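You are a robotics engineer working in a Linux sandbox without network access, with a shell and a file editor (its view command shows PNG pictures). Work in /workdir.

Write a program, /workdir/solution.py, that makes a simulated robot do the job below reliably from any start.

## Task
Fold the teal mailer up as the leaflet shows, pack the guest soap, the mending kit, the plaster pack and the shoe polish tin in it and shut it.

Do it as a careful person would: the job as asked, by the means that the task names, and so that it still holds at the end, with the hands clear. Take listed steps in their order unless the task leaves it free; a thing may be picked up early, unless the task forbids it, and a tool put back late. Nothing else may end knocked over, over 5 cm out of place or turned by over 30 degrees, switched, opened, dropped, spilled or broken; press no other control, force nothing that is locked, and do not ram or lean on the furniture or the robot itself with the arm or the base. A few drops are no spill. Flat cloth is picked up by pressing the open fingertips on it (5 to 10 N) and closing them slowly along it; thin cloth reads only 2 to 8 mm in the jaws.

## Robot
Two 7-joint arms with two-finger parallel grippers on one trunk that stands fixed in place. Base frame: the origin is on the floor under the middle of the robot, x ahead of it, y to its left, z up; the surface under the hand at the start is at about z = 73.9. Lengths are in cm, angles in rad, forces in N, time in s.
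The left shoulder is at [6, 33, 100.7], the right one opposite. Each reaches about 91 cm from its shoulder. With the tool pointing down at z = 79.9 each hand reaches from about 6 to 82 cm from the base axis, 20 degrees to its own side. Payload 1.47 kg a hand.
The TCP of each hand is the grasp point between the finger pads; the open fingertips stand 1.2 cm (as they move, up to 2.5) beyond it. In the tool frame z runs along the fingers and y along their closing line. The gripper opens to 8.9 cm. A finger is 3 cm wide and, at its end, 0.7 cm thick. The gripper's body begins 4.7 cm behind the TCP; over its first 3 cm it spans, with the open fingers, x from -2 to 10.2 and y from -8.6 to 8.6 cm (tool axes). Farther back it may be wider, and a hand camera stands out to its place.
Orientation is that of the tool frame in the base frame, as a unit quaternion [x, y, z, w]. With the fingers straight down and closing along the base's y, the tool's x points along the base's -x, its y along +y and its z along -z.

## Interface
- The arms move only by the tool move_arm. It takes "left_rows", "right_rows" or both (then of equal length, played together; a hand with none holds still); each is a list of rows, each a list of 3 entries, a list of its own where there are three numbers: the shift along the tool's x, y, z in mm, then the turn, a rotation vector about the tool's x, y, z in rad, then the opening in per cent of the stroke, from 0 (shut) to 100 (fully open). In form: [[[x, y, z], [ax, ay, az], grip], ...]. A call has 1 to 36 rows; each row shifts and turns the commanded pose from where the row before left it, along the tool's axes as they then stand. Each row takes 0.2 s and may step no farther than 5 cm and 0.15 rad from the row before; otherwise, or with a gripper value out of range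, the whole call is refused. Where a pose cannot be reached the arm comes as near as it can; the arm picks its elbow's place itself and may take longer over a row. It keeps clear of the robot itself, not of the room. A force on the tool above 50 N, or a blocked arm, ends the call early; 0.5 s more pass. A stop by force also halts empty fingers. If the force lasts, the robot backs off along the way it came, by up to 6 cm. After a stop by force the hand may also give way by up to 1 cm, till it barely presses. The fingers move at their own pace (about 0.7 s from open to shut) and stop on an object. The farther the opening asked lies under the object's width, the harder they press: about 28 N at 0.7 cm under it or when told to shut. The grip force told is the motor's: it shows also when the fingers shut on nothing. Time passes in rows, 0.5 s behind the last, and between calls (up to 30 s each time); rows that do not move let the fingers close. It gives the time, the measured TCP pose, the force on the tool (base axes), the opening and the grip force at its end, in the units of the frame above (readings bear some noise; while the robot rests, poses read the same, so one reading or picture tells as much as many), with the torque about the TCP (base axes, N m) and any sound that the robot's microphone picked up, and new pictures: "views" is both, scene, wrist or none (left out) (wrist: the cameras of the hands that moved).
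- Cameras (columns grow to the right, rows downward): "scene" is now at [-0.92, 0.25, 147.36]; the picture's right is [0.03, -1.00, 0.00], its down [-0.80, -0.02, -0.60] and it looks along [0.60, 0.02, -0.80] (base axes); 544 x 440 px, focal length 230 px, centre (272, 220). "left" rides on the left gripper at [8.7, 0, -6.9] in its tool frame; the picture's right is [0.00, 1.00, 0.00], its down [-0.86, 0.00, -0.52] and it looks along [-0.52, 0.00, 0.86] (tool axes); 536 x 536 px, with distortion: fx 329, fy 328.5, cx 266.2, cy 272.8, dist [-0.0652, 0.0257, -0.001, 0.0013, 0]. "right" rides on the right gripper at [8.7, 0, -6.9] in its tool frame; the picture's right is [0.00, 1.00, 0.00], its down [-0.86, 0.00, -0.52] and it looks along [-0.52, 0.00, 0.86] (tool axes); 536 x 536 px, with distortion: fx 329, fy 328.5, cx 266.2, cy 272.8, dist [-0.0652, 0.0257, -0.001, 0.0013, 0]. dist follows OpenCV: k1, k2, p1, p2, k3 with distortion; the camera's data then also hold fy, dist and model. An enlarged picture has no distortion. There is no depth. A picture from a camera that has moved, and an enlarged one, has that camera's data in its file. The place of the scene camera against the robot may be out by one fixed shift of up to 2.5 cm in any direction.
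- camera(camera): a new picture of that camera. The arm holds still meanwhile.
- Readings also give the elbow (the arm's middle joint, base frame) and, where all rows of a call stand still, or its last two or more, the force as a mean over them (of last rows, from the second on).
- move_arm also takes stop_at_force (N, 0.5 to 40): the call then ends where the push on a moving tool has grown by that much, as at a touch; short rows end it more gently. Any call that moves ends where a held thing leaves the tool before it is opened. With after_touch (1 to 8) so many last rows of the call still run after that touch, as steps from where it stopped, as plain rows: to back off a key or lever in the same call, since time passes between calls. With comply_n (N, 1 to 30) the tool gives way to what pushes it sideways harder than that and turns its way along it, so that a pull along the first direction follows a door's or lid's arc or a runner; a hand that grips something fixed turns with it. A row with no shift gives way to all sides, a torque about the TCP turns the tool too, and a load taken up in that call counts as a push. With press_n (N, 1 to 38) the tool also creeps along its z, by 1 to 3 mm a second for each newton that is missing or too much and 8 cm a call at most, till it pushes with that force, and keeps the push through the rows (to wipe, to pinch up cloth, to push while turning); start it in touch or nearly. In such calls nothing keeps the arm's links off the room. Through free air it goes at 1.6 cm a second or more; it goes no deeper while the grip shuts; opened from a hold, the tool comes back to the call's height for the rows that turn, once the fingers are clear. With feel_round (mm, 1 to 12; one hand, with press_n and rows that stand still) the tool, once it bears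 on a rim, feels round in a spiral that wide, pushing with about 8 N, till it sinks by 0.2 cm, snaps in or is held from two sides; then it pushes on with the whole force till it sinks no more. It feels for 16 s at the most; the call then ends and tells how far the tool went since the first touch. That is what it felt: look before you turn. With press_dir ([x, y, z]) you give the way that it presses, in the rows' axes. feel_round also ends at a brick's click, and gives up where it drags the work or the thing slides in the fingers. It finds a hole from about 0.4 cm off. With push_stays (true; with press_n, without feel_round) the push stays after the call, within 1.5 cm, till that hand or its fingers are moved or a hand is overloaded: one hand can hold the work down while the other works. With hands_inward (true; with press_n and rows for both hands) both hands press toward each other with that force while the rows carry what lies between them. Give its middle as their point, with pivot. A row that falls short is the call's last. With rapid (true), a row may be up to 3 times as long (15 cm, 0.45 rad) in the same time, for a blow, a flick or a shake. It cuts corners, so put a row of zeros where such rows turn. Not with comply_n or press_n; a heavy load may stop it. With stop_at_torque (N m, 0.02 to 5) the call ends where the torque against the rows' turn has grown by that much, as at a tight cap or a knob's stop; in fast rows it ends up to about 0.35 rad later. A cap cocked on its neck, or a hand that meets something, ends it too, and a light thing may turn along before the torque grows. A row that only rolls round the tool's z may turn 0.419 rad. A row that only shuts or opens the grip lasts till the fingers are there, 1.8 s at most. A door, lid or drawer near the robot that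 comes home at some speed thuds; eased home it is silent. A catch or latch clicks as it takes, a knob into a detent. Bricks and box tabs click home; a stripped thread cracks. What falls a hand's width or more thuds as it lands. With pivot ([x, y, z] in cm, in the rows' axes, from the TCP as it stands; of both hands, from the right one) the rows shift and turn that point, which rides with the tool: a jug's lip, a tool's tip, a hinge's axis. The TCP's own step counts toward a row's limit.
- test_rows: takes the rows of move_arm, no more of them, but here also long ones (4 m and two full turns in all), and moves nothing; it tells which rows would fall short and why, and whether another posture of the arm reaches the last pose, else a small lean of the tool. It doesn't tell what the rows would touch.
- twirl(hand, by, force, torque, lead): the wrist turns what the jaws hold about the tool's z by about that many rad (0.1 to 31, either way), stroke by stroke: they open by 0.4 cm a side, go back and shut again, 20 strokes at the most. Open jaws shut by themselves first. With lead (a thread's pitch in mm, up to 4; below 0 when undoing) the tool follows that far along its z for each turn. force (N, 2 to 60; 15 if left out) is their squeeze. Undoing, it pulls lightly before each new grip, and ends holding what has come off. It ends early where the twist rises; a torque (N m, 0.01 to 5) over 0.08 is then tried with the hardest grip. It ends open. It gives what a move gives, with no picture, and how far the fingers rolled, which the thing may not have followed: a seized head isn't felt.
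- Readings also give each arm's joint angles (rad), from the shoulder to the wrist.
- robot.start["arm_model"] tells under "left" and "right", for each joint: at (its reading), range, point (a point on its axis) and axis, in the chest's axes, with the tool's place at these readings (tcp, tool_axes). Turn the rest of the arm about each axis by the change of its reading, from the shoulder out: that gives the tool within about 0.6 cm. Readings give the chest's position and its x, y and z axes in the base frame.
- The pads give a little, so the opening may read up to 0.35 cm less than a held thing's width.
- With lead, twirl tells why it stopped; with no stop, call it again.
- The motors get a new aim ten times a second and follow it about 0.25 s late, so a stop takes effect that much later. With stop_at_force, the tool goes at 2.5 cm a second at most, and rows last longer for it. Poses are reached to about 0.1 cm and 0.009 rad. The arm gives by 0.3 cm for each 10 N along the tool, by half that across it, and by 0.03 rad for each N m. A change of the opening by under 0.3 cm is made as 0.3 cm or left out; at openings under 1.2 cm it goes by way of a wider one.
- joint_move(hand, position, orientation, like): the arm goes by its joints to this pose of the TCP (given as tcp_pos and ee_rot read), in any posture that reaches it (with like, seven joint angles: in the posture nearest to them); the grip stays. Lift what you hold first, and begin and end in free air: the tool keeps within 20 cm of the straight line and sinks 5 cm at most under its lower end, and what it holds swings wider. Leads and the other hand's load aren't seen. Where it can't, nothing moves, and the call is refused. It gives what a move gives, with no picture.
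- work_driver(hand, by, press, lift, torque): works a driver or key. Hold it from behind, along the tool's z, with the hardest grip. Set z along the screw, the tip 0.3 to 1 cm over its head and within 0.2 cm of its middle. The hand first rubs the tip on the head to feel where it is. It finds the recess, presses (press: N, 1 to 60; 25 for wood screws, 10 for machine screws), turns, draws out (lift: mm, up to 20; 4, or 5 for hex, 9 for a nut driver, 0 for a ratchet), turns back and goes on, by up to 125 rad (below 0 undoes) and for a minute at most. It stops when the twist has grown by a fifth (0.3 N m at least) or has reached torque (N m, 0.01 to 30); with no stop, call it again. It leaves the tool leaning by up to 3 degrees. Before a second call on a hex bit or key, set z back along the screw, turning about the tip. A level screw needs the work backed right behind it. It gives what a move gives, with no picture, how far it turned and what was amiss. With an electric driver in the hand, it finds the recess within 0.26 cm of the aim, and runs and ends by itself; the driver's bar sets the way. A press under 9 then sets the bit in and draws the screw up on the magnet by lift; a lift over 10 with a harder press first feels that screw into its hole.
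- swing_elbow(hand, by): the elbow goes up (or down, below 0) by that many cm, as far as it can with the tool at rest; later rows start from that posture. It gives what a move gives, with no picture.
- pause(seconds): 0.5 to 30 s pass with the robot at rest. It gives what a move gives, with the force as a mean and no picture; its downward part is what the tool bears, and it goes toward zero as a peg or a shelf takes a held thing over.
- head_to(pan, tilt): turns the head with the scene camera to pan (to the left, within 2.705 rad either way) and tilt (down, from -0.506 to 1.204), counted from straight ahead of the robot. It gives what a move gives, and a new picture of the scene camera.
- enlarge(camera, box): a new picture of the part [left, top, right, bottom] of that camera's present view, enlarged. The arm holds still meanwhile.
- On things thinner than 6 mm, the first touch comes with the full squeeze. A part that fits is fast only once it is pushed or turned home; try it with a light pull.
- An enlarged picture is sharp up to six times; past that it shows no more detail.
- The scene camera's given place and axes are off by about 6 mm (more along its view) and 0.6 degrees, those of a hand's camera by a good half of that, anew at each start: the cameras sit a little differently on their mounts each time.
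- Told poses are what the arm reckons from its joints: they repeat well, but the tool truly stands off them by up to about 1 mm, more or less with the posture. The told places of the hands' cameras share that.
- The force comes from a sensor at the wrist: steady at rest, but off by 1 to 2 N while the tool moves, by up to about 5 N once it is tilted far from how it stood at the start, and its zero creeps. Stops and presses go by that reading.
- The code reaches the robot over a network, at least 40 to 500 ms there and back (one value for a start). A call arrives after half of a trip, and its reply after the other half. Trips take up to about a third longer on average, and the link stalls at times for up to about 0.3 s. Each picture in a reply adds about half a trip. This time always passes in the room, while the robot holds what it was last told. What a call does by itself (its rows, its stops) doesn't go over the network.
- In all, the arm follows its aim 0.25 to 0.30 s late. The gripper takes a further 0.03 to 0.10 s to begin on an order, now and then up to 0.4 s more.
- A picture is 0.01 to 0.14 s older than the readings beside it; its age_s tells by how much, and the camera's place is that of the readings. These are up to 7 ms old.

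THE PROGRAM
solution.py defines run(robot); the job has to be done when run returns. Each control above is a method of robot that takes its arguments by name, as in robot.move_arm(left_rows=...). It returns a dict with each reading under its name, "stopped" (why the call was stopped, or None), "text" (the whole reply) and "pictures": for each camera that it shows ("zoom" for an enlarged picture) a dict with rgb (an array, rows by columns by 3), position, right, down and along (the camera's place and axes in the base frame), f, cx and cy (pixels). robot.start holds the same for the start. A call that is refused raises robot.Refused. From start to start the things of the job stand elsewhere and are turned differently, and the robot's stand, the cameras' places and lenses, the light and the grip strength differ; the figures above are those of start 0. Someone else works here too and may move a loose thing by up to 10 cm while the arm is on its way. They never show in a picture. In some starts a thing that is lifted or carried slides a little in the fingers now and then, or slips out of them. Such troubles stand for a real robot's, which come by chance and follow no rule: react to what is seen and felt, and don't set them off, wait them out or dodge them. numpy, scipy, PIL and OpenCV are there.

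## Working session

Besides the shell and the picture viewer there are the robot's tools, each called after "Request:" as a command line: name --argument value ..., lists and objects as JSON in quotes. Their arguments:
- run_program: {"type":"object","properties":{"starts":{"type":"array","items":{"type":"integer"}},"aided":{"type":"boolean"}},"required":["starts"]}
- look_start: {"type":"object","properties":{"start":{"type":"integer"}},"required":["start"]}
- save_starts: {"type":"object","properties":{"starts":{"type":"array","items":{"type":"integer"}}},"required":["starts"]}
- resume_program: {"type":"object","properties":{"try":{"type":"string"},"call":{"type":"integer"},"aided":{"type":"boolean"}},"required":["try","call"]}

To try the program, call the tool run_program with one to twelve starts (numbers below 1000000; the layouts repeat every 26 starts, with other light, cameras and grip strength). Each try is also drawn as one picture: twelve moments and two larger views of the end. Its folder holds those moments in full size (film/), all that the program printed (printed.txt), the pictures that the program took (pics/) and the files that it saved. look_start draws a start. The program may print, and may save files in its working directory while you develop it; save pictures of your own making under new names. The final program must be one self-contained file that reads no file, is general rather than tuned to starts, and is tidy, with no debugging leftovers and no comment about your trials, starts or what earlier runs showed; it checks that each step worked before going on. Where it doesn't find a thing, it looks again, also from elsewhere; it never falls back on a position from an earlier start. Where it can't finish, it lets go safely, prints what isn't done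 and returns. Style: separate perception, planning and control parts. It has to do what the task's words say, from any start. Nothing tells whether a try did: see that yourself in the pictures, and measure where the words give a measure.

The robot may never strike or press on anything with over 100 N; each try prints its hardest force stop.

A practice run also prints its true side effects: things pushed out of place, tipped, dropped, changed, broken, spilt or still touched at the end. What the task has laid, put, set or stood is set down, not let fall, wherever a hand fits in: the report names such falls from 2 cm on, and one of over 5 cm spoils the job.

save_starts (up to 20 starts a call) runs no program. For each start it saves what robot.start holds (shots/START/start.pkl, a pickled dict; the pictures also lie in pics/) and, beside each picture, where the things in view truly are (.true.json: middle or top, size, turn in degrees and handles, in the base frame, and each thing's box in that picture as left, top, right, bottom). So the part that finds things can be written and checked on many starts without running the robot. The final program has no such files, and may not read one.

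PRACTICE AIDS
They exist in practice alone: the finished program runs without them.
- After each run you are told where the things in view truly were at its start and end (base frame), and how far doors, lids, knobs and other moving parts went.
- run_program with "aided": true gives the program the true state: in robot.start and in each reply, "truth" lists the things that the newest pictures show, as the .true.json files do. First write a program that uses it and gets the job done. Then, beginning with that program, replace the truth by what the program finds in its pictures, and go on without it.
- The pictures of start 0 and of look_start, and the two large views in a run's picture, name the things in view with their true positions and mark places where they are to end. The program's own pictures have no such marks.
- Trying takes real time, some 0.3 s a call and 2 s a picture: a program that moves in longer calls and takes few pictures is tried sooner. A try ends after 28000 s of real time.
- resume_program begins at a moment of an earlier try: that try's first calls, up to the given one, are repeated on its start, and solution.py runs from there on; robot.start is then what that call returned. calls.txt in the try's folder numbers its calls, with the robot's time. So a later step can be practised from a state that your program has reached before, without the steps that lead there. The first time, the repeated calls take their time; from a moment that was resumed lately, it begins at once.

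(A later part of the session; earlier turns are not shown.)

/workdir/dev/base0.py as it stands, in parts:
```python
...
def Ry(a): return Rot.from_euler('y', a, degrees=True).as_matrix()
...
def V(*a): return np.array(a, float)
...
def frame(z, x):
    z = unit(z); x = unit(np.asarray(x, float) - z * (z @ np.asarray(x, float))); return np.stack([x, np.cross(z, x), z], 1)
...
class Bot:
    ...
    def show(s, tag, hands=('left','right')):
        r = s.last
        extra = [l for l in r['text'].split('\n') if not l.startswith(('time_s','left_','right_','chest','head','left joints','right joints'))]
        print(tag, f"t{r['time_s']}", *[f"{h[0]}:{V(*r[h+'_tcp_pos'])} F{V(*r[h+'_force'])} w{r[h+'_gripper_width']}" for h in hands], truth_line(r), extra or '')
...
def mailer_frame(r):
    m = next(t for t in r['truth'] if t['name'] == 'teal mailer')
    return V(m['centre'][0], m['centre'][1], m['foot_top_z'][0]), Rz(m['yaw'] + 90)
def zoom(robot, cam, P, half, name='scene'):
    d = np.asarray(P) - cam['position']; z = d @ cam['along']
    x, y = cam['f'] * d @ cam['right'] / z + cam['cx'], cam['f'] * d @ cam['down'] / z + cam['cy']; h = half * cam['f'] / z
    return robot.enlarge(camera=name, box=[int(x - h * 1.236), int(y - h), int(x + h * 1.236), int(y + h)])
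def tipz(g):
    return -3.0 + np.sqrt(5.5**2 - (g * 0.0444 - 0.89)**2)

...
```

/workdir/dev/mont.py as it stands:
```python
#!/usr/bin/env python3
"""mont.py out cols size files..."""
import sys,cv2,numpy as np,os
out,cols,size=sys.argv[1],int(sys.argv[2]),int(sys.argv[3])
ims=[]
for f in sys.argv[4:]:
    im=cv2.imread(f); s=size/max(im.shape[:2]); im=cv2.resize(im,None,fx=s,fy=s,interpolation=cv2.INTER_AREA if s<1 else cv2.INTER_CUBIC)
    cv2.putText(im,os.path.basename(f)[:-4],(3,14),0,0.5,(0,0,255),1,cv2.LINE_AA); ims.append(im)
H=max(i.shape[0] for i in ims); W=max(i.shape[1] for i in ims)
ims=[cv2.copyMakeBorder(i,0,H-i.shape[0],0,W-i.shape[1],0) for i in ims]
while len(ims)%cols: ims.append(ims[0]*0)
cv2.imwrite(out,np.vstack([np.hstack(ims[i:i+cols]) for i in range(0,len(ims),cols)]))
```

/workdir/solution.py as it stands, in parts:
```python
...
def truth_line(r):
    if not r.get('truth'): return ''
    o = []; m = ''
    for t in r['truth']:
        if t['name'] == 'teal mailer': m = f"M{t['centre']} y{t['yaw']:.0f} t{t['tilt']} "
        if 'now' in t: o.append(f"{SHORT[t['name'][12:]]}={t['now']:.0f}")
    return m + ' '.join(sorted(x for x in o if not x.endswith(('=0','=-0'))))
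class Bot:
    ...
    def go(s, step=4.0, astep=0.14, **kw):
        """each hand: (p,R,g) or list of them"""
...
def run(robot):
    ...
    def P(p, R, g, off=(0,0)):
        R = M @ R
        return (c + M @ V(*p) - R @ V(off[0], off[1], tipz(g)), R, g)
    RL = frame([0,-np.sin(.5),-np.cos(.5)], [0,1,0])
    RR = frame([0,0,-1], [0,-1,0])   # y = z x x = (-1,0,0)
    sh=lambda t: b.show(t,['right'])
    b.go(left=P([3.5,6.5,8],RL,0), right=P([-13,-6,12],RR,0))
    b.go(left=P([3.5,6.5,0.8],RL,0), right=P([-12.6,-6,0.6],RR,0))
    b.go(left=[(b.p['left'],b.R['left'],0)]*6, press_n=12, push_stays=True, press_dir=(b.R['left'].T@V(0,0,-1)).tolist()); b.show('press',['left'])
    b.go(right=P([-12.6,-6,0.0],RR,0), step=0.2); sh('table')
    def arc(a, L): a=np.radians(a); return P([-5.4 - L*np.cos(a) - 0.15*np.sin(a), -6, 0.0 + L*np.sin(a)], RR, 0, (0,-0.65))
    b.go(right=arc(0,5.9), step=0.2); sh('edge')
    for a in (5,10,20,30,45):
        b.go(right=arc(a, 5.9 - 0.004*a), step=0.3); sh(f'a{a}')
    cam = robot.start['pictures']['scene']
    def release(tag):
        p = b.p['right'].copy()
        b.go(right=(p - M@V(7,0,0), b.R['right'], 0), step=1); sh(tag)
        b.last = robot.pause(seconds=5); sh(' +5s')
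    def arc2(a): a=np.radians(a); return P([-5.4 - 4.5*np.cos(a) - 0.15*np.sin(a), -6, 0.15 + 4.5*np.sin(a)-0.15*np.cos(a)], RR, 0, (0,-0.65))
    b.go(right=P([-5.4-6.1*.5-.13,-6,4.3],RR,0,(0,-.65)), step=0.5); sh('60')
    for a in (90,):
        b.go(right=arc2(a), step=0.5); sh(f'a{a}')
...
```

Request:
run_program --starts '[0]' --aided true

```text
start 0: the program ran to its end; ended at 35 s after 16 calls; force stops 0; side effects: guest mailer is still touched; picture: runs/007_start0/film.png
truly, at the start (base frame, cm): teal mailer middle [50.1, 3.7, 74.0], turned -86.0 degrees; guest soap middle [52.0, 36.0, 74.8], turned 112.0 degrees; teal mailer inside top [50.5, 3.7, 74.2], turned -86.0 degrees; mending kit middle [61.9, 24.0, 74.7], turned 136.0 degrees; plaster pack middle [44.0, -29.6, 74.7], turned -74.0 degrees; shoe polish tin middle [64.4, -31.6, 74.7], turned -98.0 degrees; teal mailer left inner wall middle [48.8, 23.0, 74.0], turned to 0.0 degrees (shut 90.0, open 0.0); teal mailer left wall top middle [49.0, 19.7, 74.0], turned to 0.0 degrees (shut 90.0, open 0.0); teal mailer left outer wall middle [49.2, 16.3, 74.0], turned to -0.0 degrees (shut 90.0, open 0.0); teal mailer left front ear middle [41.0, 14.7, 74.0], turned to -0.0 degrees (shut 90.0, open 0.0); teal mailer left back ear middle [57.6, 15.9, 74.0], turned to 0.0 degrees (shut 90.0, open 0.0); teal mailer left lid wing middle [66.1, 15.5, 74.0], turned to 0.0 degrees (shut 90.0, open 0.0); teal mailer front wall middle [41.7, 3.1, 74.0], turned to 0.0 degrees (shut 90.0, open 0.0); teal mailer right front ear middle [42.7, -8.5, 74.0], turned to -0.0 degrees (shut 90.0, open 0.0); teal mailer back wall middle [58.6, 4.3, 74.0], turned to -0.0 degrees (shut 90.0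, open 0.0); teal mailer right wall top middle [51.3, -12.3, 74.0], turned to 0.0 degrees (shut 90.0, open 0.0)
truly, at the end (base frame, cm): teal mailer middle [50.2, 3.7, 74.0], turned -86.0 degrees; guest soap middle [52.0, 36.0, 74.8], turned 112.0 degrees; teal mailer inside top [50.6, 3.7, 74.2], turned -86.0 degrees; mending kit middle [61.9, 24.0, 74.7], turned 136.0 degrees; plaster pack middle [44.0, -29.6, 74.7], turned -74.0 degrees; teal mailer left outer wall middle [49.3, 16.3, 74.0], turned to 0.0 degrees (shut 90.0, open 0.0); teal mailer left back ear middle [57.7, 15.8, 74.0], turned to 0.0 degrees (shut 90.0, open 0.0); teal mailer left wall top middle [49.1, 19.7, 74.0], turned to -0.0 degrees (shut 90.0, open 0.0); teal mailer back wall middle [58.6, 4.3, 74.0], turned to 0.0 degrees (shut 90.0, open 0.0); teal mailer right front ear middle [42.7, -8.5, 74.0], turned to 0.0 degrees (shut 90.0, open 0.0); teal mailer front wall middle [41.8, 3.1, 74.0], turned to -0.0 degrees (shut 90.0, open 0.0); teal mailer left inner wall middle [48.8, 23.0, 74.0], turned to -0.0 degrees (shut 90.0, open 0.0); teal mailer left front ear middle [41.1, 14.7, 74.0], turned to 0.0 degrees (shut 90.0, open 0.0); teal mailer left lid wing middle [66.2, 15.5, 74.0], turned to 0.0 degrees (shut 90.0, open 0.0); teal mailer lid middle [66.9, 4.8, 74.0], turned to -0.0 degrees (shut 90.0, open 0.0); teal mailer right outer wall middle [51.1, -9.0, 74.0], turned to -0.0 degrees (shut 90.0, open 0.0)
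truly, parts that move: teal mailer left inner wall turns from 90 (shut) to 0 (open) degrees: 0 at the start, 0 to 0 on the way, -0 at the end; teal mailer left wall top turns from 90 (shut) to 0 (open) degrees: 0 at the start, 0 to 0 on the way, -0 at the end; teal mailer left outer wall turns from 90 (shut) to 0 (open) degrees: -0 at the start, -0 to -0 on the way, 0 at the end; teal mailer left front ear turns from 90 (shut) to 0 (open) degrees: -0 at the start, -0 to -0 on the way, 0 at the end; teal mailer left back ear turns from 90 (shut) to 0 (open) degrees: 0 at the start, 0 to 0 on the way, 0 at the end; teal mailer left lid wing turns from 90 (shut) to 0 (open) degrees: 0 at the start, 0 to 0 on the way, 0 at the end; teal mailer front wall turns from 90 (shut) to 0 (open) degrees: 0 at the start, 0 to 0 on the way, -0 at the end; teal mailer right front ear turns from 90 (shut) to 0 (open) degrees: -0 at the start, -0 to -0 on the way, 0 at the end
press t12.6 l:[53.07 11.6  76.98] F[-3.3  1.7 12.2] w0.0 M[50.2, 3.7, 74.0] y-86 t0  
table t14.0 r:[37.91 -3.18 76.44] F[ 0.1  0.  -0.4] w0.0 M[50.2, 3.7, 74.0] y-86 t0  
edge t15.6 r:[38.58 -3.19 76.51] F[-0.1  0.   0.3] w0.0 M[50.2, 3.7, 74.0] y-86 t0  
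a5 t16.9 r:[38.57 -3.17 76.96] F[ 0.3 -0.2 -0.3] w0.0 M[50.2, 3.7, 74.0] y-86 t0  
a10 t18.1 r:[38.68 -3.17 77.48] F[ 0.1  0.2 -0.2] w0.0 M[50.2, 3.7, 74.0] y-86 t0  
a20 t19.6 r:[38.95 -3.12 78.43] F[ 0.1  0.4 -0.4] w0.0 M[50.2, 3.7, 74.0] y-86 t0  
a30 t21.3 r:[39.38 -3.12 79.33] F[ 0.1  0.2 -0.2] w0.0 M[50.2, 3.7, 74.0] y-86 t0  
a45 t23.1 r:[40.33 -3.04 80.47] F[0.2 0.2 0.2] w0.0 M[50.2, 3.7, 74.0] y-86 t0  
60 t24.5 r:[41.27 -2.93 80.77] F[ 0.4 -0.1  0. ] w0.0 M[50.2, 3.7, 74.0] y-86 t0  
a90 t26.7 r:[44.31 -2.77 81.1 ] F[ 0.2  0.3 -0.2] w0.0 M[50.2, 3.7, 74.0] y-86 t0  
rel t28.9 r:[37.26 -3.22 81.09] F[ 0.4  0.1 -0.4] w0.0 M[50.2, 3.7, 74.0] y-86 t0  
 +5s t34.7 r:[37.3  -3.21 81.09] F[ 0.4  0.1 -0.2] w0.0 M[50.2, 3.7, 74.0] y-86 t0  
41.90745949745178
```

```bash
cd /workdir; python3 - <<'E'
t=open('solution.py').read()
a=t.index("    b.go(right=P([-12.6,-6,0.0]"); b=t.index("    cam = robot.start")
t=t[:a]+'''    for z in (0,-0.1,-0.2):
        b.go(right=P([-12.6,-6,z],RR,0), step=0.2); sh(f'table{b.p["right"]}')
    def arc(a, L): a=np.radians(a); return P([-5.4 - L*np.cos(a) - 0.15*np.sin(a), -6, -0.15 + L*np.sin(a)], RR, 0, (0,-0.65))
    for L in (5.9,5.8,5.7,5.6,5.5):
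        b.go(right=arc(0,L), step=0.2); sh(f'edge{b.p["right"]}')
    robot.enlarge(camera='right', box=[200,230,334,364])
    for a in (5,10,20,30,45):
        b.go(right=arc(a, L - 0.004*a), step=0.3); sh(f'a{a}')
'''+t[b:]
open('solution.py','w').write(t)
E
```

```text
(no output)
```

Request:
run_program --starts '[0]' --aided true

```text
start 0: the program ran to its end; ended at 41 s after 23 calls; force stops 0; side effects: guest mailer is still touched; picture: runs/008_start0/film.png
truly, at the start (base frame, cm): teal mailer middle [50.1, 3.7, 74.0], turned -86.0 degrees; guest soap middle [52.0, 36.0, 74.8], turned 112.0 degrees; teal mailer inside top [50.5, 3.7, 74.2], turned -86.0 degrees; mending kit middle [61.9, 24.0, 74.7], turned 136.0 degrees; plaster pack middle [44.0, -29.6, 74.7], turned -74.0 degrees; shoe polish tin middle [64.4, -31.6, 74.7], turned -98.0 degrees; teal mailer left inner wall middle [48.8, 23.0, 74.0], turned to 0.0 degrees (shut 90.0, open 0.0); teal mailer left wall top middle [49.0, 19.7, 74.0], turned to 0.0 degrees (shut 90.0, open 0.0); teal mailer left outer wall middle [49.2, 16.3, 74.0], turned to -0.0 degrees (shut 90.0, open 0.0); teal mailer left front ear middle [41.0, 14.7, 74.0], turned to -0.0 degrees (shut 90.0, open 0.0); teal mailer left back ear middle [57.6, 15.9, 74.0], turned to 0.0 degrees (shut 90.0, open 0.0); teal mailer left lid wing middle [66.1, 15.5, 74.0], turned to 0.0 degrees (shut 90.0, open 0.0); teal mailer front wall middle [41.7, 3.1, 74.0], turned to 0.0 degrees (shut 90.0, open 0.0); teal mailer right front ear middle [42.7, -8.5, 74.0], turned to -0.0 degrees (shut 90.0, open 0.0); teal mailer back wall middle [58.6, 4.3, 74.0], turned to -0.0 degrees (shut 90.0, open 0.0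); teal mailer right wall top middle [51.3, -12.3, 74.0], turned to 0.0 degrees (shut 90.0, open 0.0)
truly, at the end (base frame, cm): teal mailer middle [50.3, 3.7, 74.0], turned -86.0 degrees; guest soap middle [52.0, 36.0, 74.8], turned 112.0 degrees; teal mailer inside top [50.7, 3.7, 74.2], turned -86.0 degrees; mending kit middle [61.9, 24.0, 74.7], turned 136.0 degrees; plaster pack middle [44.0, -29.6, 74.7], turned -74.0 degrees; teal mailer left outer wall middle [49.3, 16.3, 74.0], turned to 0.0 degrees (shut 90.0, open 0.0); teal mailer left back ear middle [57.7, 15.9, 74.0], turned to 0.0 degrees (shut 90.0, open 0.0); teal mailer left wall top middle [49.1, 19.6, 74.0], turned to -0.0 degrees (shut 90.0, open 0.0); teal mailer back wall middle [58.7, 4.3, 74.0], turned to 0.0 degrees (shut 90.0, open 0.0); teal mailer right front ear middle [42.9, -8.6, 74.0], turned to 0.0 degrees (shut 90.0, open 0.0); teal mailer front wall middle [41.9, 3.0, 74.0], turned to -0.0 degrees (shut 90.0, open 0.0); teal mailer left inner wall middle [48.8, 23.0, 74.0], turned to -0.0 degrees (shut 90.0, open 0.0); teal mailer left front ear middle [41.1, 14.6, 74.0], turned to 0.0 degrees (shut 90.0, open 0.0); teal mailer left lid wing middle [66.2, 15.6, 74.0], turned to 0.0 degrees (shut 90.0, open 0.0); teal mailer lid middle [67.0, 4.9, 74.0], turned to -0.0 degrees (shut 90.0, open 0.0); teal mailer right outer wall middle [51.2, -9.0, 74.0], turned to -0.0 degrees (shut 90.0, open 0.0)
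truly, parts that move: teal mailer left inner wall turns from 90 (shut) to 0 (open) degrees: 0 at the start, 0 to 0 on the way, -0 at the end; teal mailer left wall top turns from 90 (shut) to 0 (open) degrees: 0 at the start, 0 to 0 on the way, -0 at the end; teal mailer left outer wall turns from 90 (shut) to 0 (open) degrees: -0 at the start, -0 to -0 on the way, 0 at the end; teal mailer left front ear turns from 90 (shut) to 0 (open) degrees: -0 at the start, -0 to -0 on the way, 0 at the end; teal mailer left back ear turns from 90 (shut) to 0 (open) degrees: 0 at the start, 0 to 0 on the way, 0 at the end; teal mailer left lid wing turns from 90 (shut) to 0 (open) degrees: 0 at the start, 0 to 0 on the way, 0 at the end; teal mailer front wall turns from 90 (shut) to 0 (open) degrees: 0 at the start, 0 to 0 on the way, -0 at the end; teal mailer right front ear turns from 90 (shut) to 0 (open) degrees: -0 at the start, -0 to -0 on the way, 0 at the end
press t12.5 l:[53.09 11.58 76.98] F[-3.1  1.5 11.9] w0.0 M[50.2, 3.7, 74.0] y-86 t0  
table[37.95 -3.16 76.33] t13.9 r:[37.88 -3.17 76.45] F[ 0.1  0.1 -0.1] w0.0 M[50.2, 3.7, 74.0] y-86 t0  
table[37.95 -3.16 76.23] t14.9 r:[37.87 -3.17 76.36] F[ 0.1 -0.1  0. ] w0.0 M[50.2, 3.7, 74.0] y-86 t0  
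table[37.95 -3.16 76.13] t15.9 r:[37.94 -3.19 76.28] F[0.  0.  0.3] w0.0 M[50.2, 3.7, 74.0] y-86 t0  
edge[38.6  -3.12 76.18] t17.5 r:[38.5  -3.2  76.31] F[-0.2 -0.1  0. ] w0.0 M[50.2, 3.7, 74.0] y-86 t0  
edge[38.7  -3.11 76.18] t18.7 r:[38.54 -3.16 76.31] F[-2.  -1.5  0.2] w0.0 M[50.2, 3.7, 74.0] y-86 t0  
edge[38.8  -3.11 76.18] t19.7 r:[38.81 -3.09 76.53] F[-2.1 -0.4  3.6] w0.0 M[50.3, 3.7, 74.0] y-86 t0  
edge[38.9  -3.1  76.18] t20.7 r:[38.82 -3.09 76.52] F[-2.1 -0.5  3.7] w0.0 M[50.3, 3.7, 74.0] y-86 t0  
edge[39.   -3.09 76.18] t21.7 r:[38.97 -3.02 76.54] F[-2.6 -0.4  4.9] w0.0 M[50.3, 3.7, 74.0] y-86 t0  
a5 t23.4 r:[39.03 -3.16 76.81] F[ 0.   0.  -0.3] w0.0 M[50.3, 3.7, 74.0] y-86 t0  
a10 t24.6 r:[39.07 -3.14 77.28] F[ 0.3  0.4 -0.3] w0.0 M[50.3, 3.7, 74.0] y-86 t0  
a20 t26.1 r:[39.29 -3.05 78.14] F[ 0.1  0.1 -0.1] w0.0 M[50.3, 3.7, 74.0] y-86 t0  
a30 t27.8 r:[39.64 -3.07 79.02] F[ 0.  -0.1 -0.2] w0.0 M[50.3, 3.7, 74.0] y-86 t0  
a45 t29.6 r:[40.54 -3.01 80.07] F[-0.2 -0.3 -0.3] w0.0 M[50.3, 3.7, 74.0] y-86 t0  
60 t30.8 r:[41.2  -3.02 80.79] F[ 0.  -0.3 -0.2] w0.0 M[50.3, 3.7, 74.0] y-86 t0  
a90 t32.9 r:[44.19 -2.78 81.08] F[ 0.  -0.2 -0.3] w0.0 M[50.3, 3.7, 74.0] y-86 t0  
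rel t35.1 r:[37.2  -3.23 81.06] F[0.1 0.1 0.2] w0.0 M[50.3, 3.7, 74.0] y-86 t0  
 +5s t40.9 r:[37.23 -3.24 81.05] F[0.4 0.2 0.3] w0.0 M[50.3, 3.7, 74.0] y-86 t0  
50.40485858917236
```

```bash
cd /workdir; P=runs/008_start0/pics; dev/mont.py /tmp/a.png 2 536 $P/*zoom.png
```

```text
(no output)
```

View /tmp/a.png

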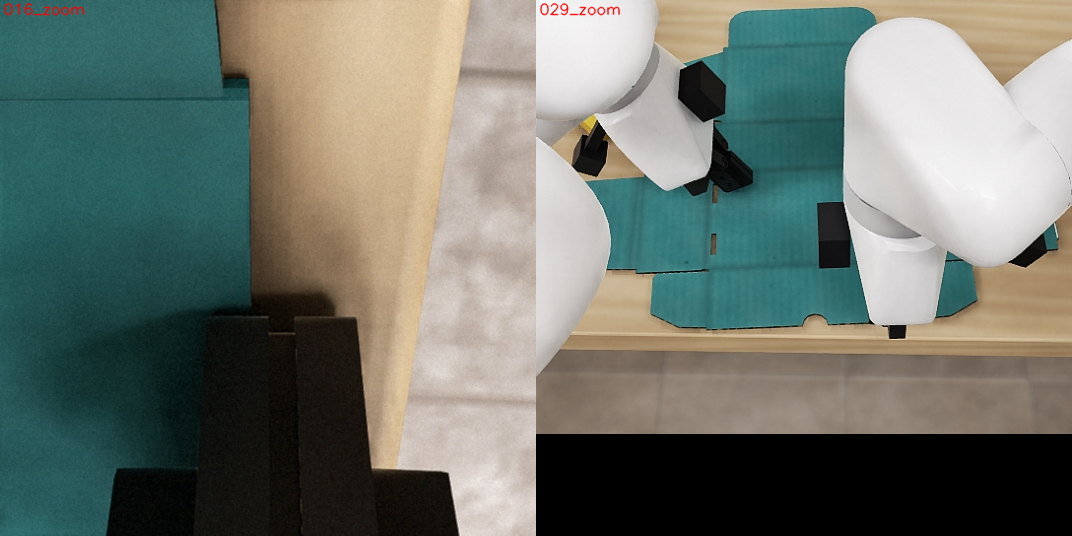

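```bash
cd /workdir
cat dev/base0.py > solution.py; cat >> solution.py <<'E'
def run(robot):
    t0=time.time()
    b = Bot(robot)
    c, M = mailer_frame(robot.start)
    def P(p, R, g, off=(0,0)):
        R = M @ R
        return (c + M @ V(*p) - R @ V(off[0], off[1], tipz(g)), R, g)
    RL = frame([0,-np.sin(.5),-np.cos(.5)], [0,1,0])
    sh=lambda t: b.show(t,['right'])
    cam = robot.start['pictures']['scene']
    # B: pad on the front wall
    RR = Ry(-8) @ frame([0,0,-1], [0,-1,0]); g=60; off=(0,g*.0444)
    b.go(left=P([3.5,6.5,8],RL,0), right=P([-12,-6,12],RR,g,off))
    b.go(left=P([3.5,6.5,0.8],RL,0), right=P([-12,-6,0.6],RR,g,off))
    b.go(left=[(b.p['left'],b.R['left'],0)]*6, press_n=12, push_stays=True, press_dir=(b.R['left'].T@V(0,0,-1)).tolist()); b.show('press',['left'])
    b.go(right=P([-12,-6,-.15],RR,g,off), step=0.2); sh('table')
    def arc(a, L): a=np.radians(a); return P([-5.4 - L*np.cos(a), -6, -0.15 + L*np.sin(a)], RR, g, off)
    for L in (6.0,5.9,5.8,5.7):
        b.go(right=arc(0,L), step=0.2); sh(f'edge{L}')
    robot.enlarge(camera='right', box=[280,230,414,364])
    for a in (5,10,20,30,45):
        b.go(right=arc(a, L - 0.004*a), step=0.3); sh(f'a{a}')
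    robot.camera(camera='right')
    def release(tag, d):
        p = b.p['right'].copy()
        b.go(right=(p + M@V(*d), b.R['right'], b.g['right']), step=1); sh(tag)
    release('rel', (-7,0,0))
    b.go(right=P([-15,-6,12],RR,g,off))
    # A: side of the fingers on the right inner wall
    RR = frame([0,0,-1], [0,-1,0]); g=0; off=(-1.5,0)
    b.go(right=[P([0,-23,12],RR,g,off),P([0,-23,1],RR,g,off)])
    b.go(right=P([0,-23,-.15],RR,g,off), step=0.2); sh('table')
    def arc(a, L): a=np.radians(a); return P([0, -9.58 - L*np.cos(a), -0.15 + L*np.sin(a)], RR, g, off)
    for L in (12.5,12.4,12.3,12.2):
        b.go(right=arc(0,L), step=0.2); sh(f'edge{L}')
    for a in (3,6,10,20,30,45):
        b.go(right=arc(a, L - 0.015*a), step=0.3); sh(f'a{a}')
    zoom(robot, cam, c, 20)
    release('rel', (0,-7,0))
    print(time.time()-t0)
E
```

```text
(no output)
```

Request:
run_program --starts '[0]' --aided true

```text
start 0: the program ran to its end; ended at 55 s after 32 calls; force stops 0; side effects: guest mailer is still touched; picture: runs/009_start0/film.png
truly, at the start (base frame, cm): teal mailer middle [50.1, 3.7, 74.0], turned -86.0 degrees; guest soap middle [52.0, 36.0, 74.8], turned 112.0 degrees; teal mailer inside top [50.5, 3.7, 74.2], turned -86.0 degrees; mending kit middle [61.9, 24.0, 74.7], turned 136.0 degrees; plaster pack middle [44.0, -29.6, 74.7], turned -74.0 degrees; shoe polish tin middle [64.4, -31.6, 74.7], turned -98.0 degrees; teal mailer left inner wall middle [48.8, 23.0, 74.0], turned to 0.0 degrees (shut 90.0, open 0.0); teal mailer left wall top middle [49.0, 19.7, 74.0], turned to 0.0 degrees (shut 90.0, open 0.0); teal mailer left outer wall middle [49.2, 16.3, 74.0], turned to -0.0 degrees (shut 90.0, open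 0.0); teal mailer left front ear middle [41.0, 14.7, 74.0], turned to -0.0 degrees (shut 90.0, open 0.0); teal mailer left back ear middle [57.6, 15.9, 74.0], turned to 0.0 degrees (shut 90.0, open 0.0); teal mailer left lid wing middle [66.1, 15.5, 74.0], turned to 0.0 degrees (shut 90.0, open 0.0); teal mailer front wall middle [41.7, 3.1, 74.0], turned to 0.0 degrees (shut 90.0, open 0.0); teal mailer right front ear middle [42.7, -8.5, 74.0], turned to -0.0 degrees (shut 90.0, open 0.0); teal mailer back wall middle [58.6, 4.3, 74.0], turned to -0.0 degrees (shut 90.0, open 0.0); teal mailer right wall top middle [51.3, -12.3, 74.0], turned to 0.0 degrees (shut 90.0, open 0.0)
truly, at the end (base frame, cm): teal mailer middle [50.4, 3.8, 74.0], turned -86.0 degrees; guest soap middle [52.0, 36.0, 74.8], turned 112.0 degrees; teal mailer inside top [50.8, 3.9, 74.2], turned -86.0 degrees; mending kit middle [61.9, 24.0, 74.7], turned 136.0 degrees; plaster pack middle [44.0, -29.6, 74.7], turned -74.0 degrees; shoe polish tin middle [64.4, -31.6, 74.7], turned -98.0 degrees; teal mailer left outer wall middle [49.4, 16.5, 74.0], turned to 0.0 degrees (shut 90.0, open 0.0); teal mailer left back ear middle [57.8, 16.1, 74.0], turned to 0.0 degrees (shut 90.0, open 0.0); teal mailer left wall top middle [49.1, 19.8, 74.0], turned to -0.0 degrees (shut 90.0, open 0.0); teal mailer back wall middle [58.8, 4.5, 74.0], turned to 0.0 degrees (shut 90.0, open 0.0); teal mailer right inner wall middle [51.9, -15.4, 74.4], turned to -1.6 degrees (shut 90.0, open 0.0); teal mailer left inner wall middle [48.9, 23.1, 74.0], turned to -0.0 degrees (shut 90.0, open 0.0); teal mailer left front ear middle [41.2, 14.8, 74.0], turned to 0.0 degrees (shut 90.0, open 0.0); teal mailer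 left lid wing middle [66.3, 15.8, 74.0], turned to 0.0 degrees (shut 90.0, open 0.0); teal mailer front wall middle [42.0, 3.2, 74.0], turned to 0.6 degrees (shut 90.0, open 0.0); teal mailer right wall top middle [51.6, -12.1, 74.1], turned to 7.3 degrees (shut 90.0, open 0.0)
truly, parts that move: teal mailer left inner wall turns from 90 (shut) to 0 (open) degrees: 0 at the start, 0 to 0 on the way, -0 at the end; teal mailer left wall top turns from 90 (shut) to 0 (open) degrees: 0 at the start, 0 to 0 on the way, -0 at the end; teal mailer left outer wall turns from 90 (shut) to 0 (open) degrees: -0 at the start, -0 to -0 on the way, 0 at the end; teal mailer left front ear turns from 90 (shut) to 0 (open) degrees: -0 at the start, -0 to -0 on the way, 0 at the end; teal mailer left back ear turns from 90 (shut) to 0 (open) degrees: 0 at the start, 0 to 0 on the way, 0 at the end; teal mailer left lid wing turns from 90 (shut) to 0 (open) degrees: 0 at the start, 0 to 0 on the way, 0 at the end; teal mailer front wall turns from 90 (shut) to 0 (open) degrees: 0 at the start, 0 to 0.6 on the way, 0.6 at the end; teal mailer right front ear turns from 90 (shut) to 0 (open) degrees: -0 at the start, -0 to -0 on the way, 0 at the end
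press t12.6 l:[53.13 11.65 76.98] F[-4.1  2.4 11.9] w0.0 M[50.2, 3.7, 74.0] y-86 t0  
table t14.2 r:[40.9  -2.98 76.51] F[-1.  -1.7  4.2] w5.32 M[50.2, 3.7, 74.0] y-86 t0  
edge6.0 t15.8 r:[41.36 -2.85 76.48] F[-3.  -0.4  5. ] w5.36 M[50.2, 3.7, 74.0] y-86 t0  
edge5.9 t16.8 r:[41.43 -2.84 76.49] F[-3.5  0.   5.5] w5.36 M[50.2, 3.7, 74.0] y-86 t0  
edge5.8 t17.8 r:[41.51 -2.85 76.49] F[-3.5  0.1  5.4] w5.36 M[50.2, 3.7, 74.0] y-86 t0  
edge5.7 t18.8 r:[41.54 -2.85 76.49] F[-4.1  0.   5.8] w5.4 M[50.2, 3.7, 74.0] y-86 t0  
a5 t20.5 r:[41.82 -2.84 76.86] F[0.1 0.4 0.3] w5.28 M[50.4, 3.6, 74.0] y-85 t0 F=1 
a10 t21.6 r:[41.84 -2.86 77.28] F[-0.1 -0.1  0.2] w5.28 M[50.4, 3.6, 74.0] y-85 t0 F=1 
a20 t23.2 r:[42.14 -2.88 78.29] F[0.  0.2 0.1] w5.28 M[50.4, 3.6, 74.0] y-85 t0 F=1 
a30 t24.8 r:[42.64 -2.84 79.12] F[ 0.   0.4 -0.1] w5.28 M[50.4, 3.6, 74.0] y-85 t0 F=1 
a45 t26.6 r:[43.57 -2.78 80.18] F[0.  0.  0.1] w5.28 M[50.4, 3.6, 74.0] y-85 t0 F=1 
rel t29.2 r:[36.58 -3.29 80.2 ] F[-0.1  0.6  0.3] w5.28 M[50.4, 3.6, 74.0] y-85 t0 F=1 
table t35.3 r:[ 51.76 -20.74  76.26] F[-1.  -0.3  2.4] w0.0 M[50.4, 3.6, 74.0] y-85 t0  
edge12.5 t37.1 r:[ 51.77 -20.1   76.3 ] F[-0.7 -4.9  3.7] w0.0 M[50.4, 3.6, 74.0] y-85 t0  
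edge12.4 t38.1 r:[ 51.77 -20.09  76.3 ] F[-0.6 -6.9  4.1] w0.0 M[50.4, 3.6, 74.0] y-85 t0  
edge12.3 t39.1 r:[ 51.77 -20.09  76.3 ] F[-0.6 -7.9  4.2] w0.0 M[50.4, 3.6, 74.0] y-85 t0  
edge12.2 t40.1 r:[ 51.77 -20.09  76.3 ] F[-0.7 -8.1  4.2] w0.0 M[50.4, 3.6, 74.0] y-85 t0  
a3 t41.5 r:[ 51.71 -19.95  76.64] F[-0.5 -7.2 -0.3] w0.0 M[50.4, 3.7, 74.0] y-86 t0 rOUT=1 
a6 t43.0 r:[ 51.65 -19.81  77.3 ] F[ 0.1 -6.9  0.1] w0.0 M[50.4, 3.8, 74.0] y-86 t0 rIN=2 rOUT=2 rTOP=2 
a10 t44.4 r:[ 51.65 -19.66  78.19] F[-0.3 -6.7  0.9] w0.0 M[50.4, 3.8, 74.0] y-86 t0 rIN=6 rOUT=2 rTOP=6 
a20 t46.5 r:[ 51.63 -18.84  80.21] F[ 0.3 -5.9  1.3] w0.0 M[50.4, 3.8, 74.0] y-86 t0 rIN=15 rOUT=3 rTOP=17 
a30 t48.7 r:[ 51.57 -17.69  81.97] F[ 0.5 -3.1  1.1] w0.0 M[50.4, 3.8, 74.0] y-86 t0 rIN=15 rOUT=7 rTOP=28 
a45 t51.7 r:[ 51.48 -15.54  84.34] F[0.2 0.1 0.1] w0.0 M[50.4, 3.8, 74.0] y-86 t0 rIN=-2 rTOP=7 
rel t54.5 r:[ 51.93 -22.59  84.38] F[0.3 0.  0.1] w0.0 M[50.4, 3.8, 74.0] y-86 t0 F=1 rIN=-2 rTOP=7 
74.83603310585022
```

```bash
cd /workdir
cat dev/base0.py > solution.py; cat >> solution.py <<'E'
def run(robot):
    t0=time.time()
    b = Bot(robot)
    c, M = mailer_frame(robot.start)
    def P(p, R, g, off=(0,0)):
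        R = M @ R
        return (c + M @ V(*p) - R @ V(off[0], off[1], tipz(g)), R, g)
    RL = frame([0,-np.sin(.6),-np.cos(.6)], [0,1,0])
    sh=lambda t: b.show(t,['right'])
    cam = robot.start['pictures']['scene']
    RR = frame([0,0,-1], [1,0,0]); g=0; off=(1.5,0)
    b.go(left=P([3.5,7,8],RL,0), right=P([-12,-6,12],RR,g,off))
    b.go(left=P([3.5,7,1.2],RL,0), right=P([-12,-6,0.6],RR,g,off))
    b.go(left=[(b.p['left'],b.R['left'],0)]*6, press_n=12, push_stays=True, press_dir=(b.R['left'].T@V(0,0,-1)).tolist()); b.show('press',['left'])
    b.go(right=P([-11.8,-6,-.15],RR,g,off), step=0.2); sh('table')
    def arc(a, L): a=np.radians(a); return P([-5.4 - L*np.cos(a), -6, -0.15 + L*np.sin(a)], RR, g, off)
    L=5.75
    b.go(right=arc(0,L), step=0.2); sh(f'edge{L}')
    for a in (10,20,30,45):
        b.go(right=arc(a, L - 0.01*a), step=0.3); sh(f'a{a}')
    def release(tag):
        b.go(right=P([-12,-6,3],RR,g,off), step=1); sh(tag)
    b.go(right=P([-5.55,-6,4.5],RR,g,off), step=0.5); sh('90')
    release('rel')
    b.last = robot.pause(seconds=10); sh(' +10s')
    def push(a):
        r=np.radians(a); return P([-5.4-5*np.cos(r)-.15*np.sin(r),-6,.15+5*np.sin(r)-.15*np.cos(r)],RR,g,off)
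    b.go(right=push(90), step=1); sh('90')
    b.last = robot.pause(seconds=10); sh(' +10s')
    release('rel')
    for a in (110,130,150):
        b.go(right=[push(x) for x in range(90,a+1,10)], step=1); sh(f'{a}')
        b.go(right=[push(x) for x in range(a,59,-10)], step=1); sh(f'rel')
    b.last = robot.pause(seconds=30); sh(' +30s')
    zoom(robot, cam, c, 20)
    print(time.time()-t0)
E
```

```text
(no output)
```

Request:
run_program --starts '[0]' --aided true

```text
start 0: the program ran to its end; ended at 99 s after 24 calls; force stops 0; side effects: guest mailer is still touched; picture: runs/010_start0/film.png
truly, at the start (base frame, cm): teal mailer middle [50.1, 3.7, 74.0], turned -86.0 degrees; guest soap middle [52.0, 36.0, 74.8], turned 112.0 degrees; teal mailer inside top [50.5, 3.7, 74.2], turned -86.0 degrees; mending kit middle [61.9, 24.0, 74.7], turned 136.0 degrees; plaster pack middle [44.0, -29.6, 74.7], turned -74.0 degrees; shoe polish tin middle [64.4, -31.6, 74.7], turned -98.0 degrees; teal mailer left inner wall middle [48.8, 23.0, 74.0], turned to 0.0 degrees (shut 90.0, open 0.0); teal mailer left wall top middle [49.0, 19.7, 74.0], turned to 0.0 degrees (shut 90.0, open 0.0); teal mailer left outer wall middle [49.2, 16.3, 74.0], turned to -0.0 degrees (shut 90.0, open 0.0); teal mailer left front ear middle [41.0, 14.7, 74.0], turned to -0.0 degrees (shut 90.0, open 0.0); teal mailer left back ear middle [57.6, 15.9, 74.0], turned to 0.0 degrees (shut 90.0, open 0.0); teal mailer left lid wing middle [66.1, 15.5, 74.0], turned to 0.0 degrees (shut 90.0, open 0.0); teal mailer front wall middle [41.7, 3.1, 74.0], turned to 0.0 degrees (shut 90.0, open 0.0); teal mailer right front ear middle [42.7, -8.5, 74.0],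 turned to -0.0 degrees (shut 90.0, open 0.0); teal mailer back wall middle [58.6, 4.3, 74.0], turned to -0.0 degrees (shut 90.0, open 0.0); teal mailer right wall top middle [51.3, -12.3, 74.0], turned to 0.0 degrees (shut 90.0, open 0.0)
truly, at the end (base frame, cm): teal mailer middle [50.4, 3.6, 74.0], turned -85.0 degrees; guest soap middle [52.0, 36.0, 74.8], turned 112.0 degrees; teal mailer inside top [50.8, 3.6, 74.2], turned -85.0 degrees; mending kit middle [61.9, 24.0, 74.7], turned 136.0 degrees; plaster pack middle [44.0, -29.6, 74.7], turned -74.0 degrees; teal mailer left outer wall middle [49.3, 16.2, 74.0], turned to 0.0 degrees (shut 90.0, open 0.0); teal mailer left back ear middle [57.7, 15.9, 74.0], turned to 0.0 degrees (shut 90.0, open 0.0); teal mailer left wall top middle [49.0, 19.6, 74.0], turned to -0.0 degrees (shut 90.0, open 0.0); teal mailer front wall middle [42.0, 2.9, 74.0], turned to 0.6 degrees (shut 90.0, open 0.0); teal mailer right front ear middle [43.1, -8.7, 74.0], turned to -0.0 degrees (shut 90.0, open 0.0); teal mailer back wall middle [58.9, 4.3, 74.0], turned to 0.0 degrees (shut 90.0, open 0.0); teal mailer left inner wall middle [48.7, 22.9, 74.0], turned to -0.0 degrees (shut 90.0, open 0.0); teal mailer left front ear middle [41.1, 14.4, 74.0], turned to -0.0 degrees (shut 90.0, open 0.0); teal mailer left lid wing middle [66.2, 15.7, 74.0], turned to 0.0 degrees (shut 90.0, open 0.0); teal mailer right outer wall middle [51.5, -9.0, 74.0], turned to -0.0 degrees (shut 90.0, open 0.0); teal mailer right wall top middle [51.8, -12.4, 74.0], turned to 0.0 degrees (shut 90.0, open 0.0)
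truly, parts that move: teal mailer left inner wall turns from 90 (shut) to 0 (open) degrees: 0 at the start, 0 to 0 on the way, -0 at the end; teal mailer left wall top turns from 90 (shut) to 0 (open) degrees: 0 at the start, 0 to 0 on the way, -0 at the end; teal mailer left outer wall turns from 90 (shut) to 0 (open) degrees: -0 at the start, -0 to -0 on the way, 0 at the end; teal mailer left front ear turns from 90 (shut) to 0 (open) degrees: -0 at the start, -0 to -0 on the way, -0 at the end; teal mailer left back ear turns from 90 (shut) to 0 (open) degrees: 0 at the start, 0 to 0 on the way, 0 at the end; teal mailer left lid wing turns from 90 (shut) to 0 (open) degrees: 0 at the start, 0 to 0 on the way, 0 at the end; teal mailer front wall turns from 90 (shut) to 0 (open) degrees: 0 at the start, 0 to 0.7 on the way, 0.6 at the end; teal mailer right front ear turns from 90 (shut) to 0 (open) degrees: -0 at the start, -0 to -0 on the way, -0 at the end
press t12.7 l:[53.03 12.28 76.96] F[-4.1  2.3 12.2] w0.0 M[50.1, 3.7, 74.0] y-86 t0  
table t14.3 r:[37.21 -3.18 76.29] F[0.3 0.1 1.6] w0.0 M[50.2, 3.7, 74.0] y-86 t0  
edge5.75 t15.9 r:[37.63 -3.12 76.28] F[-3.6 -0.5  4.9] w0.0 M[50.2, 3.7, 74.0] y-86 t0  
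a10 t17.5 r:[38.08 -3.14 77.2 ] F[-0.3  0.2 -0.1] w0.0 M[50.4, 3.6, 74.0] y-85 t0 F=1 
a20 t19.2 r:[38.4  -3.16 78.09] F[-0.3 -0.2 -0.1] w0.0 M[50.4, 3.6, 74.0] y-85 t0 F=1 
a30 t20.7 r:[38.84 -3.08 78.97] F[ 0.4  0.1 -0.1] w0.0 M[50.4, 3.6, 74.0] y-85 t0 F=1 
a45 t22.5 r:[39.83 -3.01 79.96] F[-0.2  0.1 -0.2] w0.0 M[50.4, 3.6, 74.0] y-85 t0 F=1 
90 t24.9 r:[43.38 -2.83 80.81] F[-0.1  0.   0.2] w0.0 M[50.4, 3.6, 74.0] y-85 t0 F=1 
rel t27.1 r:[36.99 -3.25 79.32] F[0.6 0.4 0. ] w0.0 M[50.4, 3.6, 74.0] y-85 t0 F=1 
 +10s t37.9 r:[36.98 -3.24 79.34] F[ 0.7  0.5 -0.2] w0.0 M[50.4, 3.6, 74.0] y-85 t0 F=1 
90 t40.1 r:[43.46 -2.77 81.57] F[0.  0.4 0. ] w0.0 M[50.4, 3.6, 74.0] y-85 t0 F=1 
 +10s t50.9 r:[43.43 -2.74 81.57] F[0.2 0.1 0.1] w0.0 M[50.4, 3.6, 74.0] y-85 t0 F=1 
rel t53.1 r:[36.99 -3.2  79.37] F[ 0.1 -0.2 -0.5] w0.0 M[50.4, 3.6, 74.0] y-85 t0 F=1 
110 t55.7 r:[45.12 -2.68 81.24] F[0.  0.  0.3] w0.0 M[50.4, 3.6, 74.0] y-85 t0 F=1 
rel t57.6 r:[40.89 -2.93 80.79] F[ 0.1 -0.4  0.4] w0.0 M[50.4, 3.6, 74.0] y-85 t0 F=1 
130 t59.9 r:[46.7  -2.57 80.47] F[0.1 0.2 0.6] w0.0 M[50.4, 3.6, 74.0] y-85 t0 F=1 
rel t62.2 r:[40.91 -2.93 80.79] F[0.6 0.1 0.3] w0.0 M[50.4, 3.6, 74.0] y-85 t0 F=1 
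150 t64.8 r:[47.83 -2.44 79.19] F[0.6 0.5 0.2] w0.0 M[50.4, 3.6, 74.0] y-85 t0 F=1 
rel t67.8 r:[40.93 -2.94 80.81] F[0.6 0.1 0. ] w0.0 M[50.4, 3.6, 74.0] y-85 t0 F=1 
 +30s t98.5 r:[40.96 -2.96 80.8 ] F[0.8 0.  0. ] w0.0 M[50.4, 3.6, 74.0] y-85 t0 F=1 
128.55623722076416
```

```bash
cd /workdir; python3 - <<'E'
t=open('solution.py').read()
t=t.replace(",-6,",",-3,").replace("[3.5,7,8]","[7,-1,8]").replace("[3.5,7,1.2]","[7,-1,1.2]").replace("press_n=12","press_n=20")
t=t.replace("RL = frame([0,-np.sin(.6),-np.cos(.6)], [0,1,0])","RL = frame([-.1,-np.sin(.7),-np.cos(.7)], [1,0,0])")
t=t.replace("RR = frame([0,0,-1], [1,0,0]); g=0; off=(1.5,0)","RR = frame([0,0,-1], [-1,0,0]); g=0; off=(-1.5,0)")
a=t.index("    L=5.75"); b=t.index("    def release")
t=t[:a]+'''    L=6.1
    b.go(right=[arc(0,L)]*5, step=0.2, press_n=8, press_dir=[-1,0,0]); sh(f'edge{L}')
    for k in range(3):
        b.go(right=(b.p['right']+V(.2*k,0,0.9),b.R['right'],0), step=0.15, press_n=8, press_dir=[-1,0,0]); sh(f'up')
    if 'F=' not in truth_line(b.last) or 'F=1 ' in truth_line(b.last)+' ': return
    b.go(right=arc(45, 5.4), step=0.3); sh('45')
'''+t[b:]
t=t.replace("seconds=30","seconds=15").replace("seconds=10","seconds=5")
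open('solution.py','w').write(t)
E
```

```text
(no output)
```

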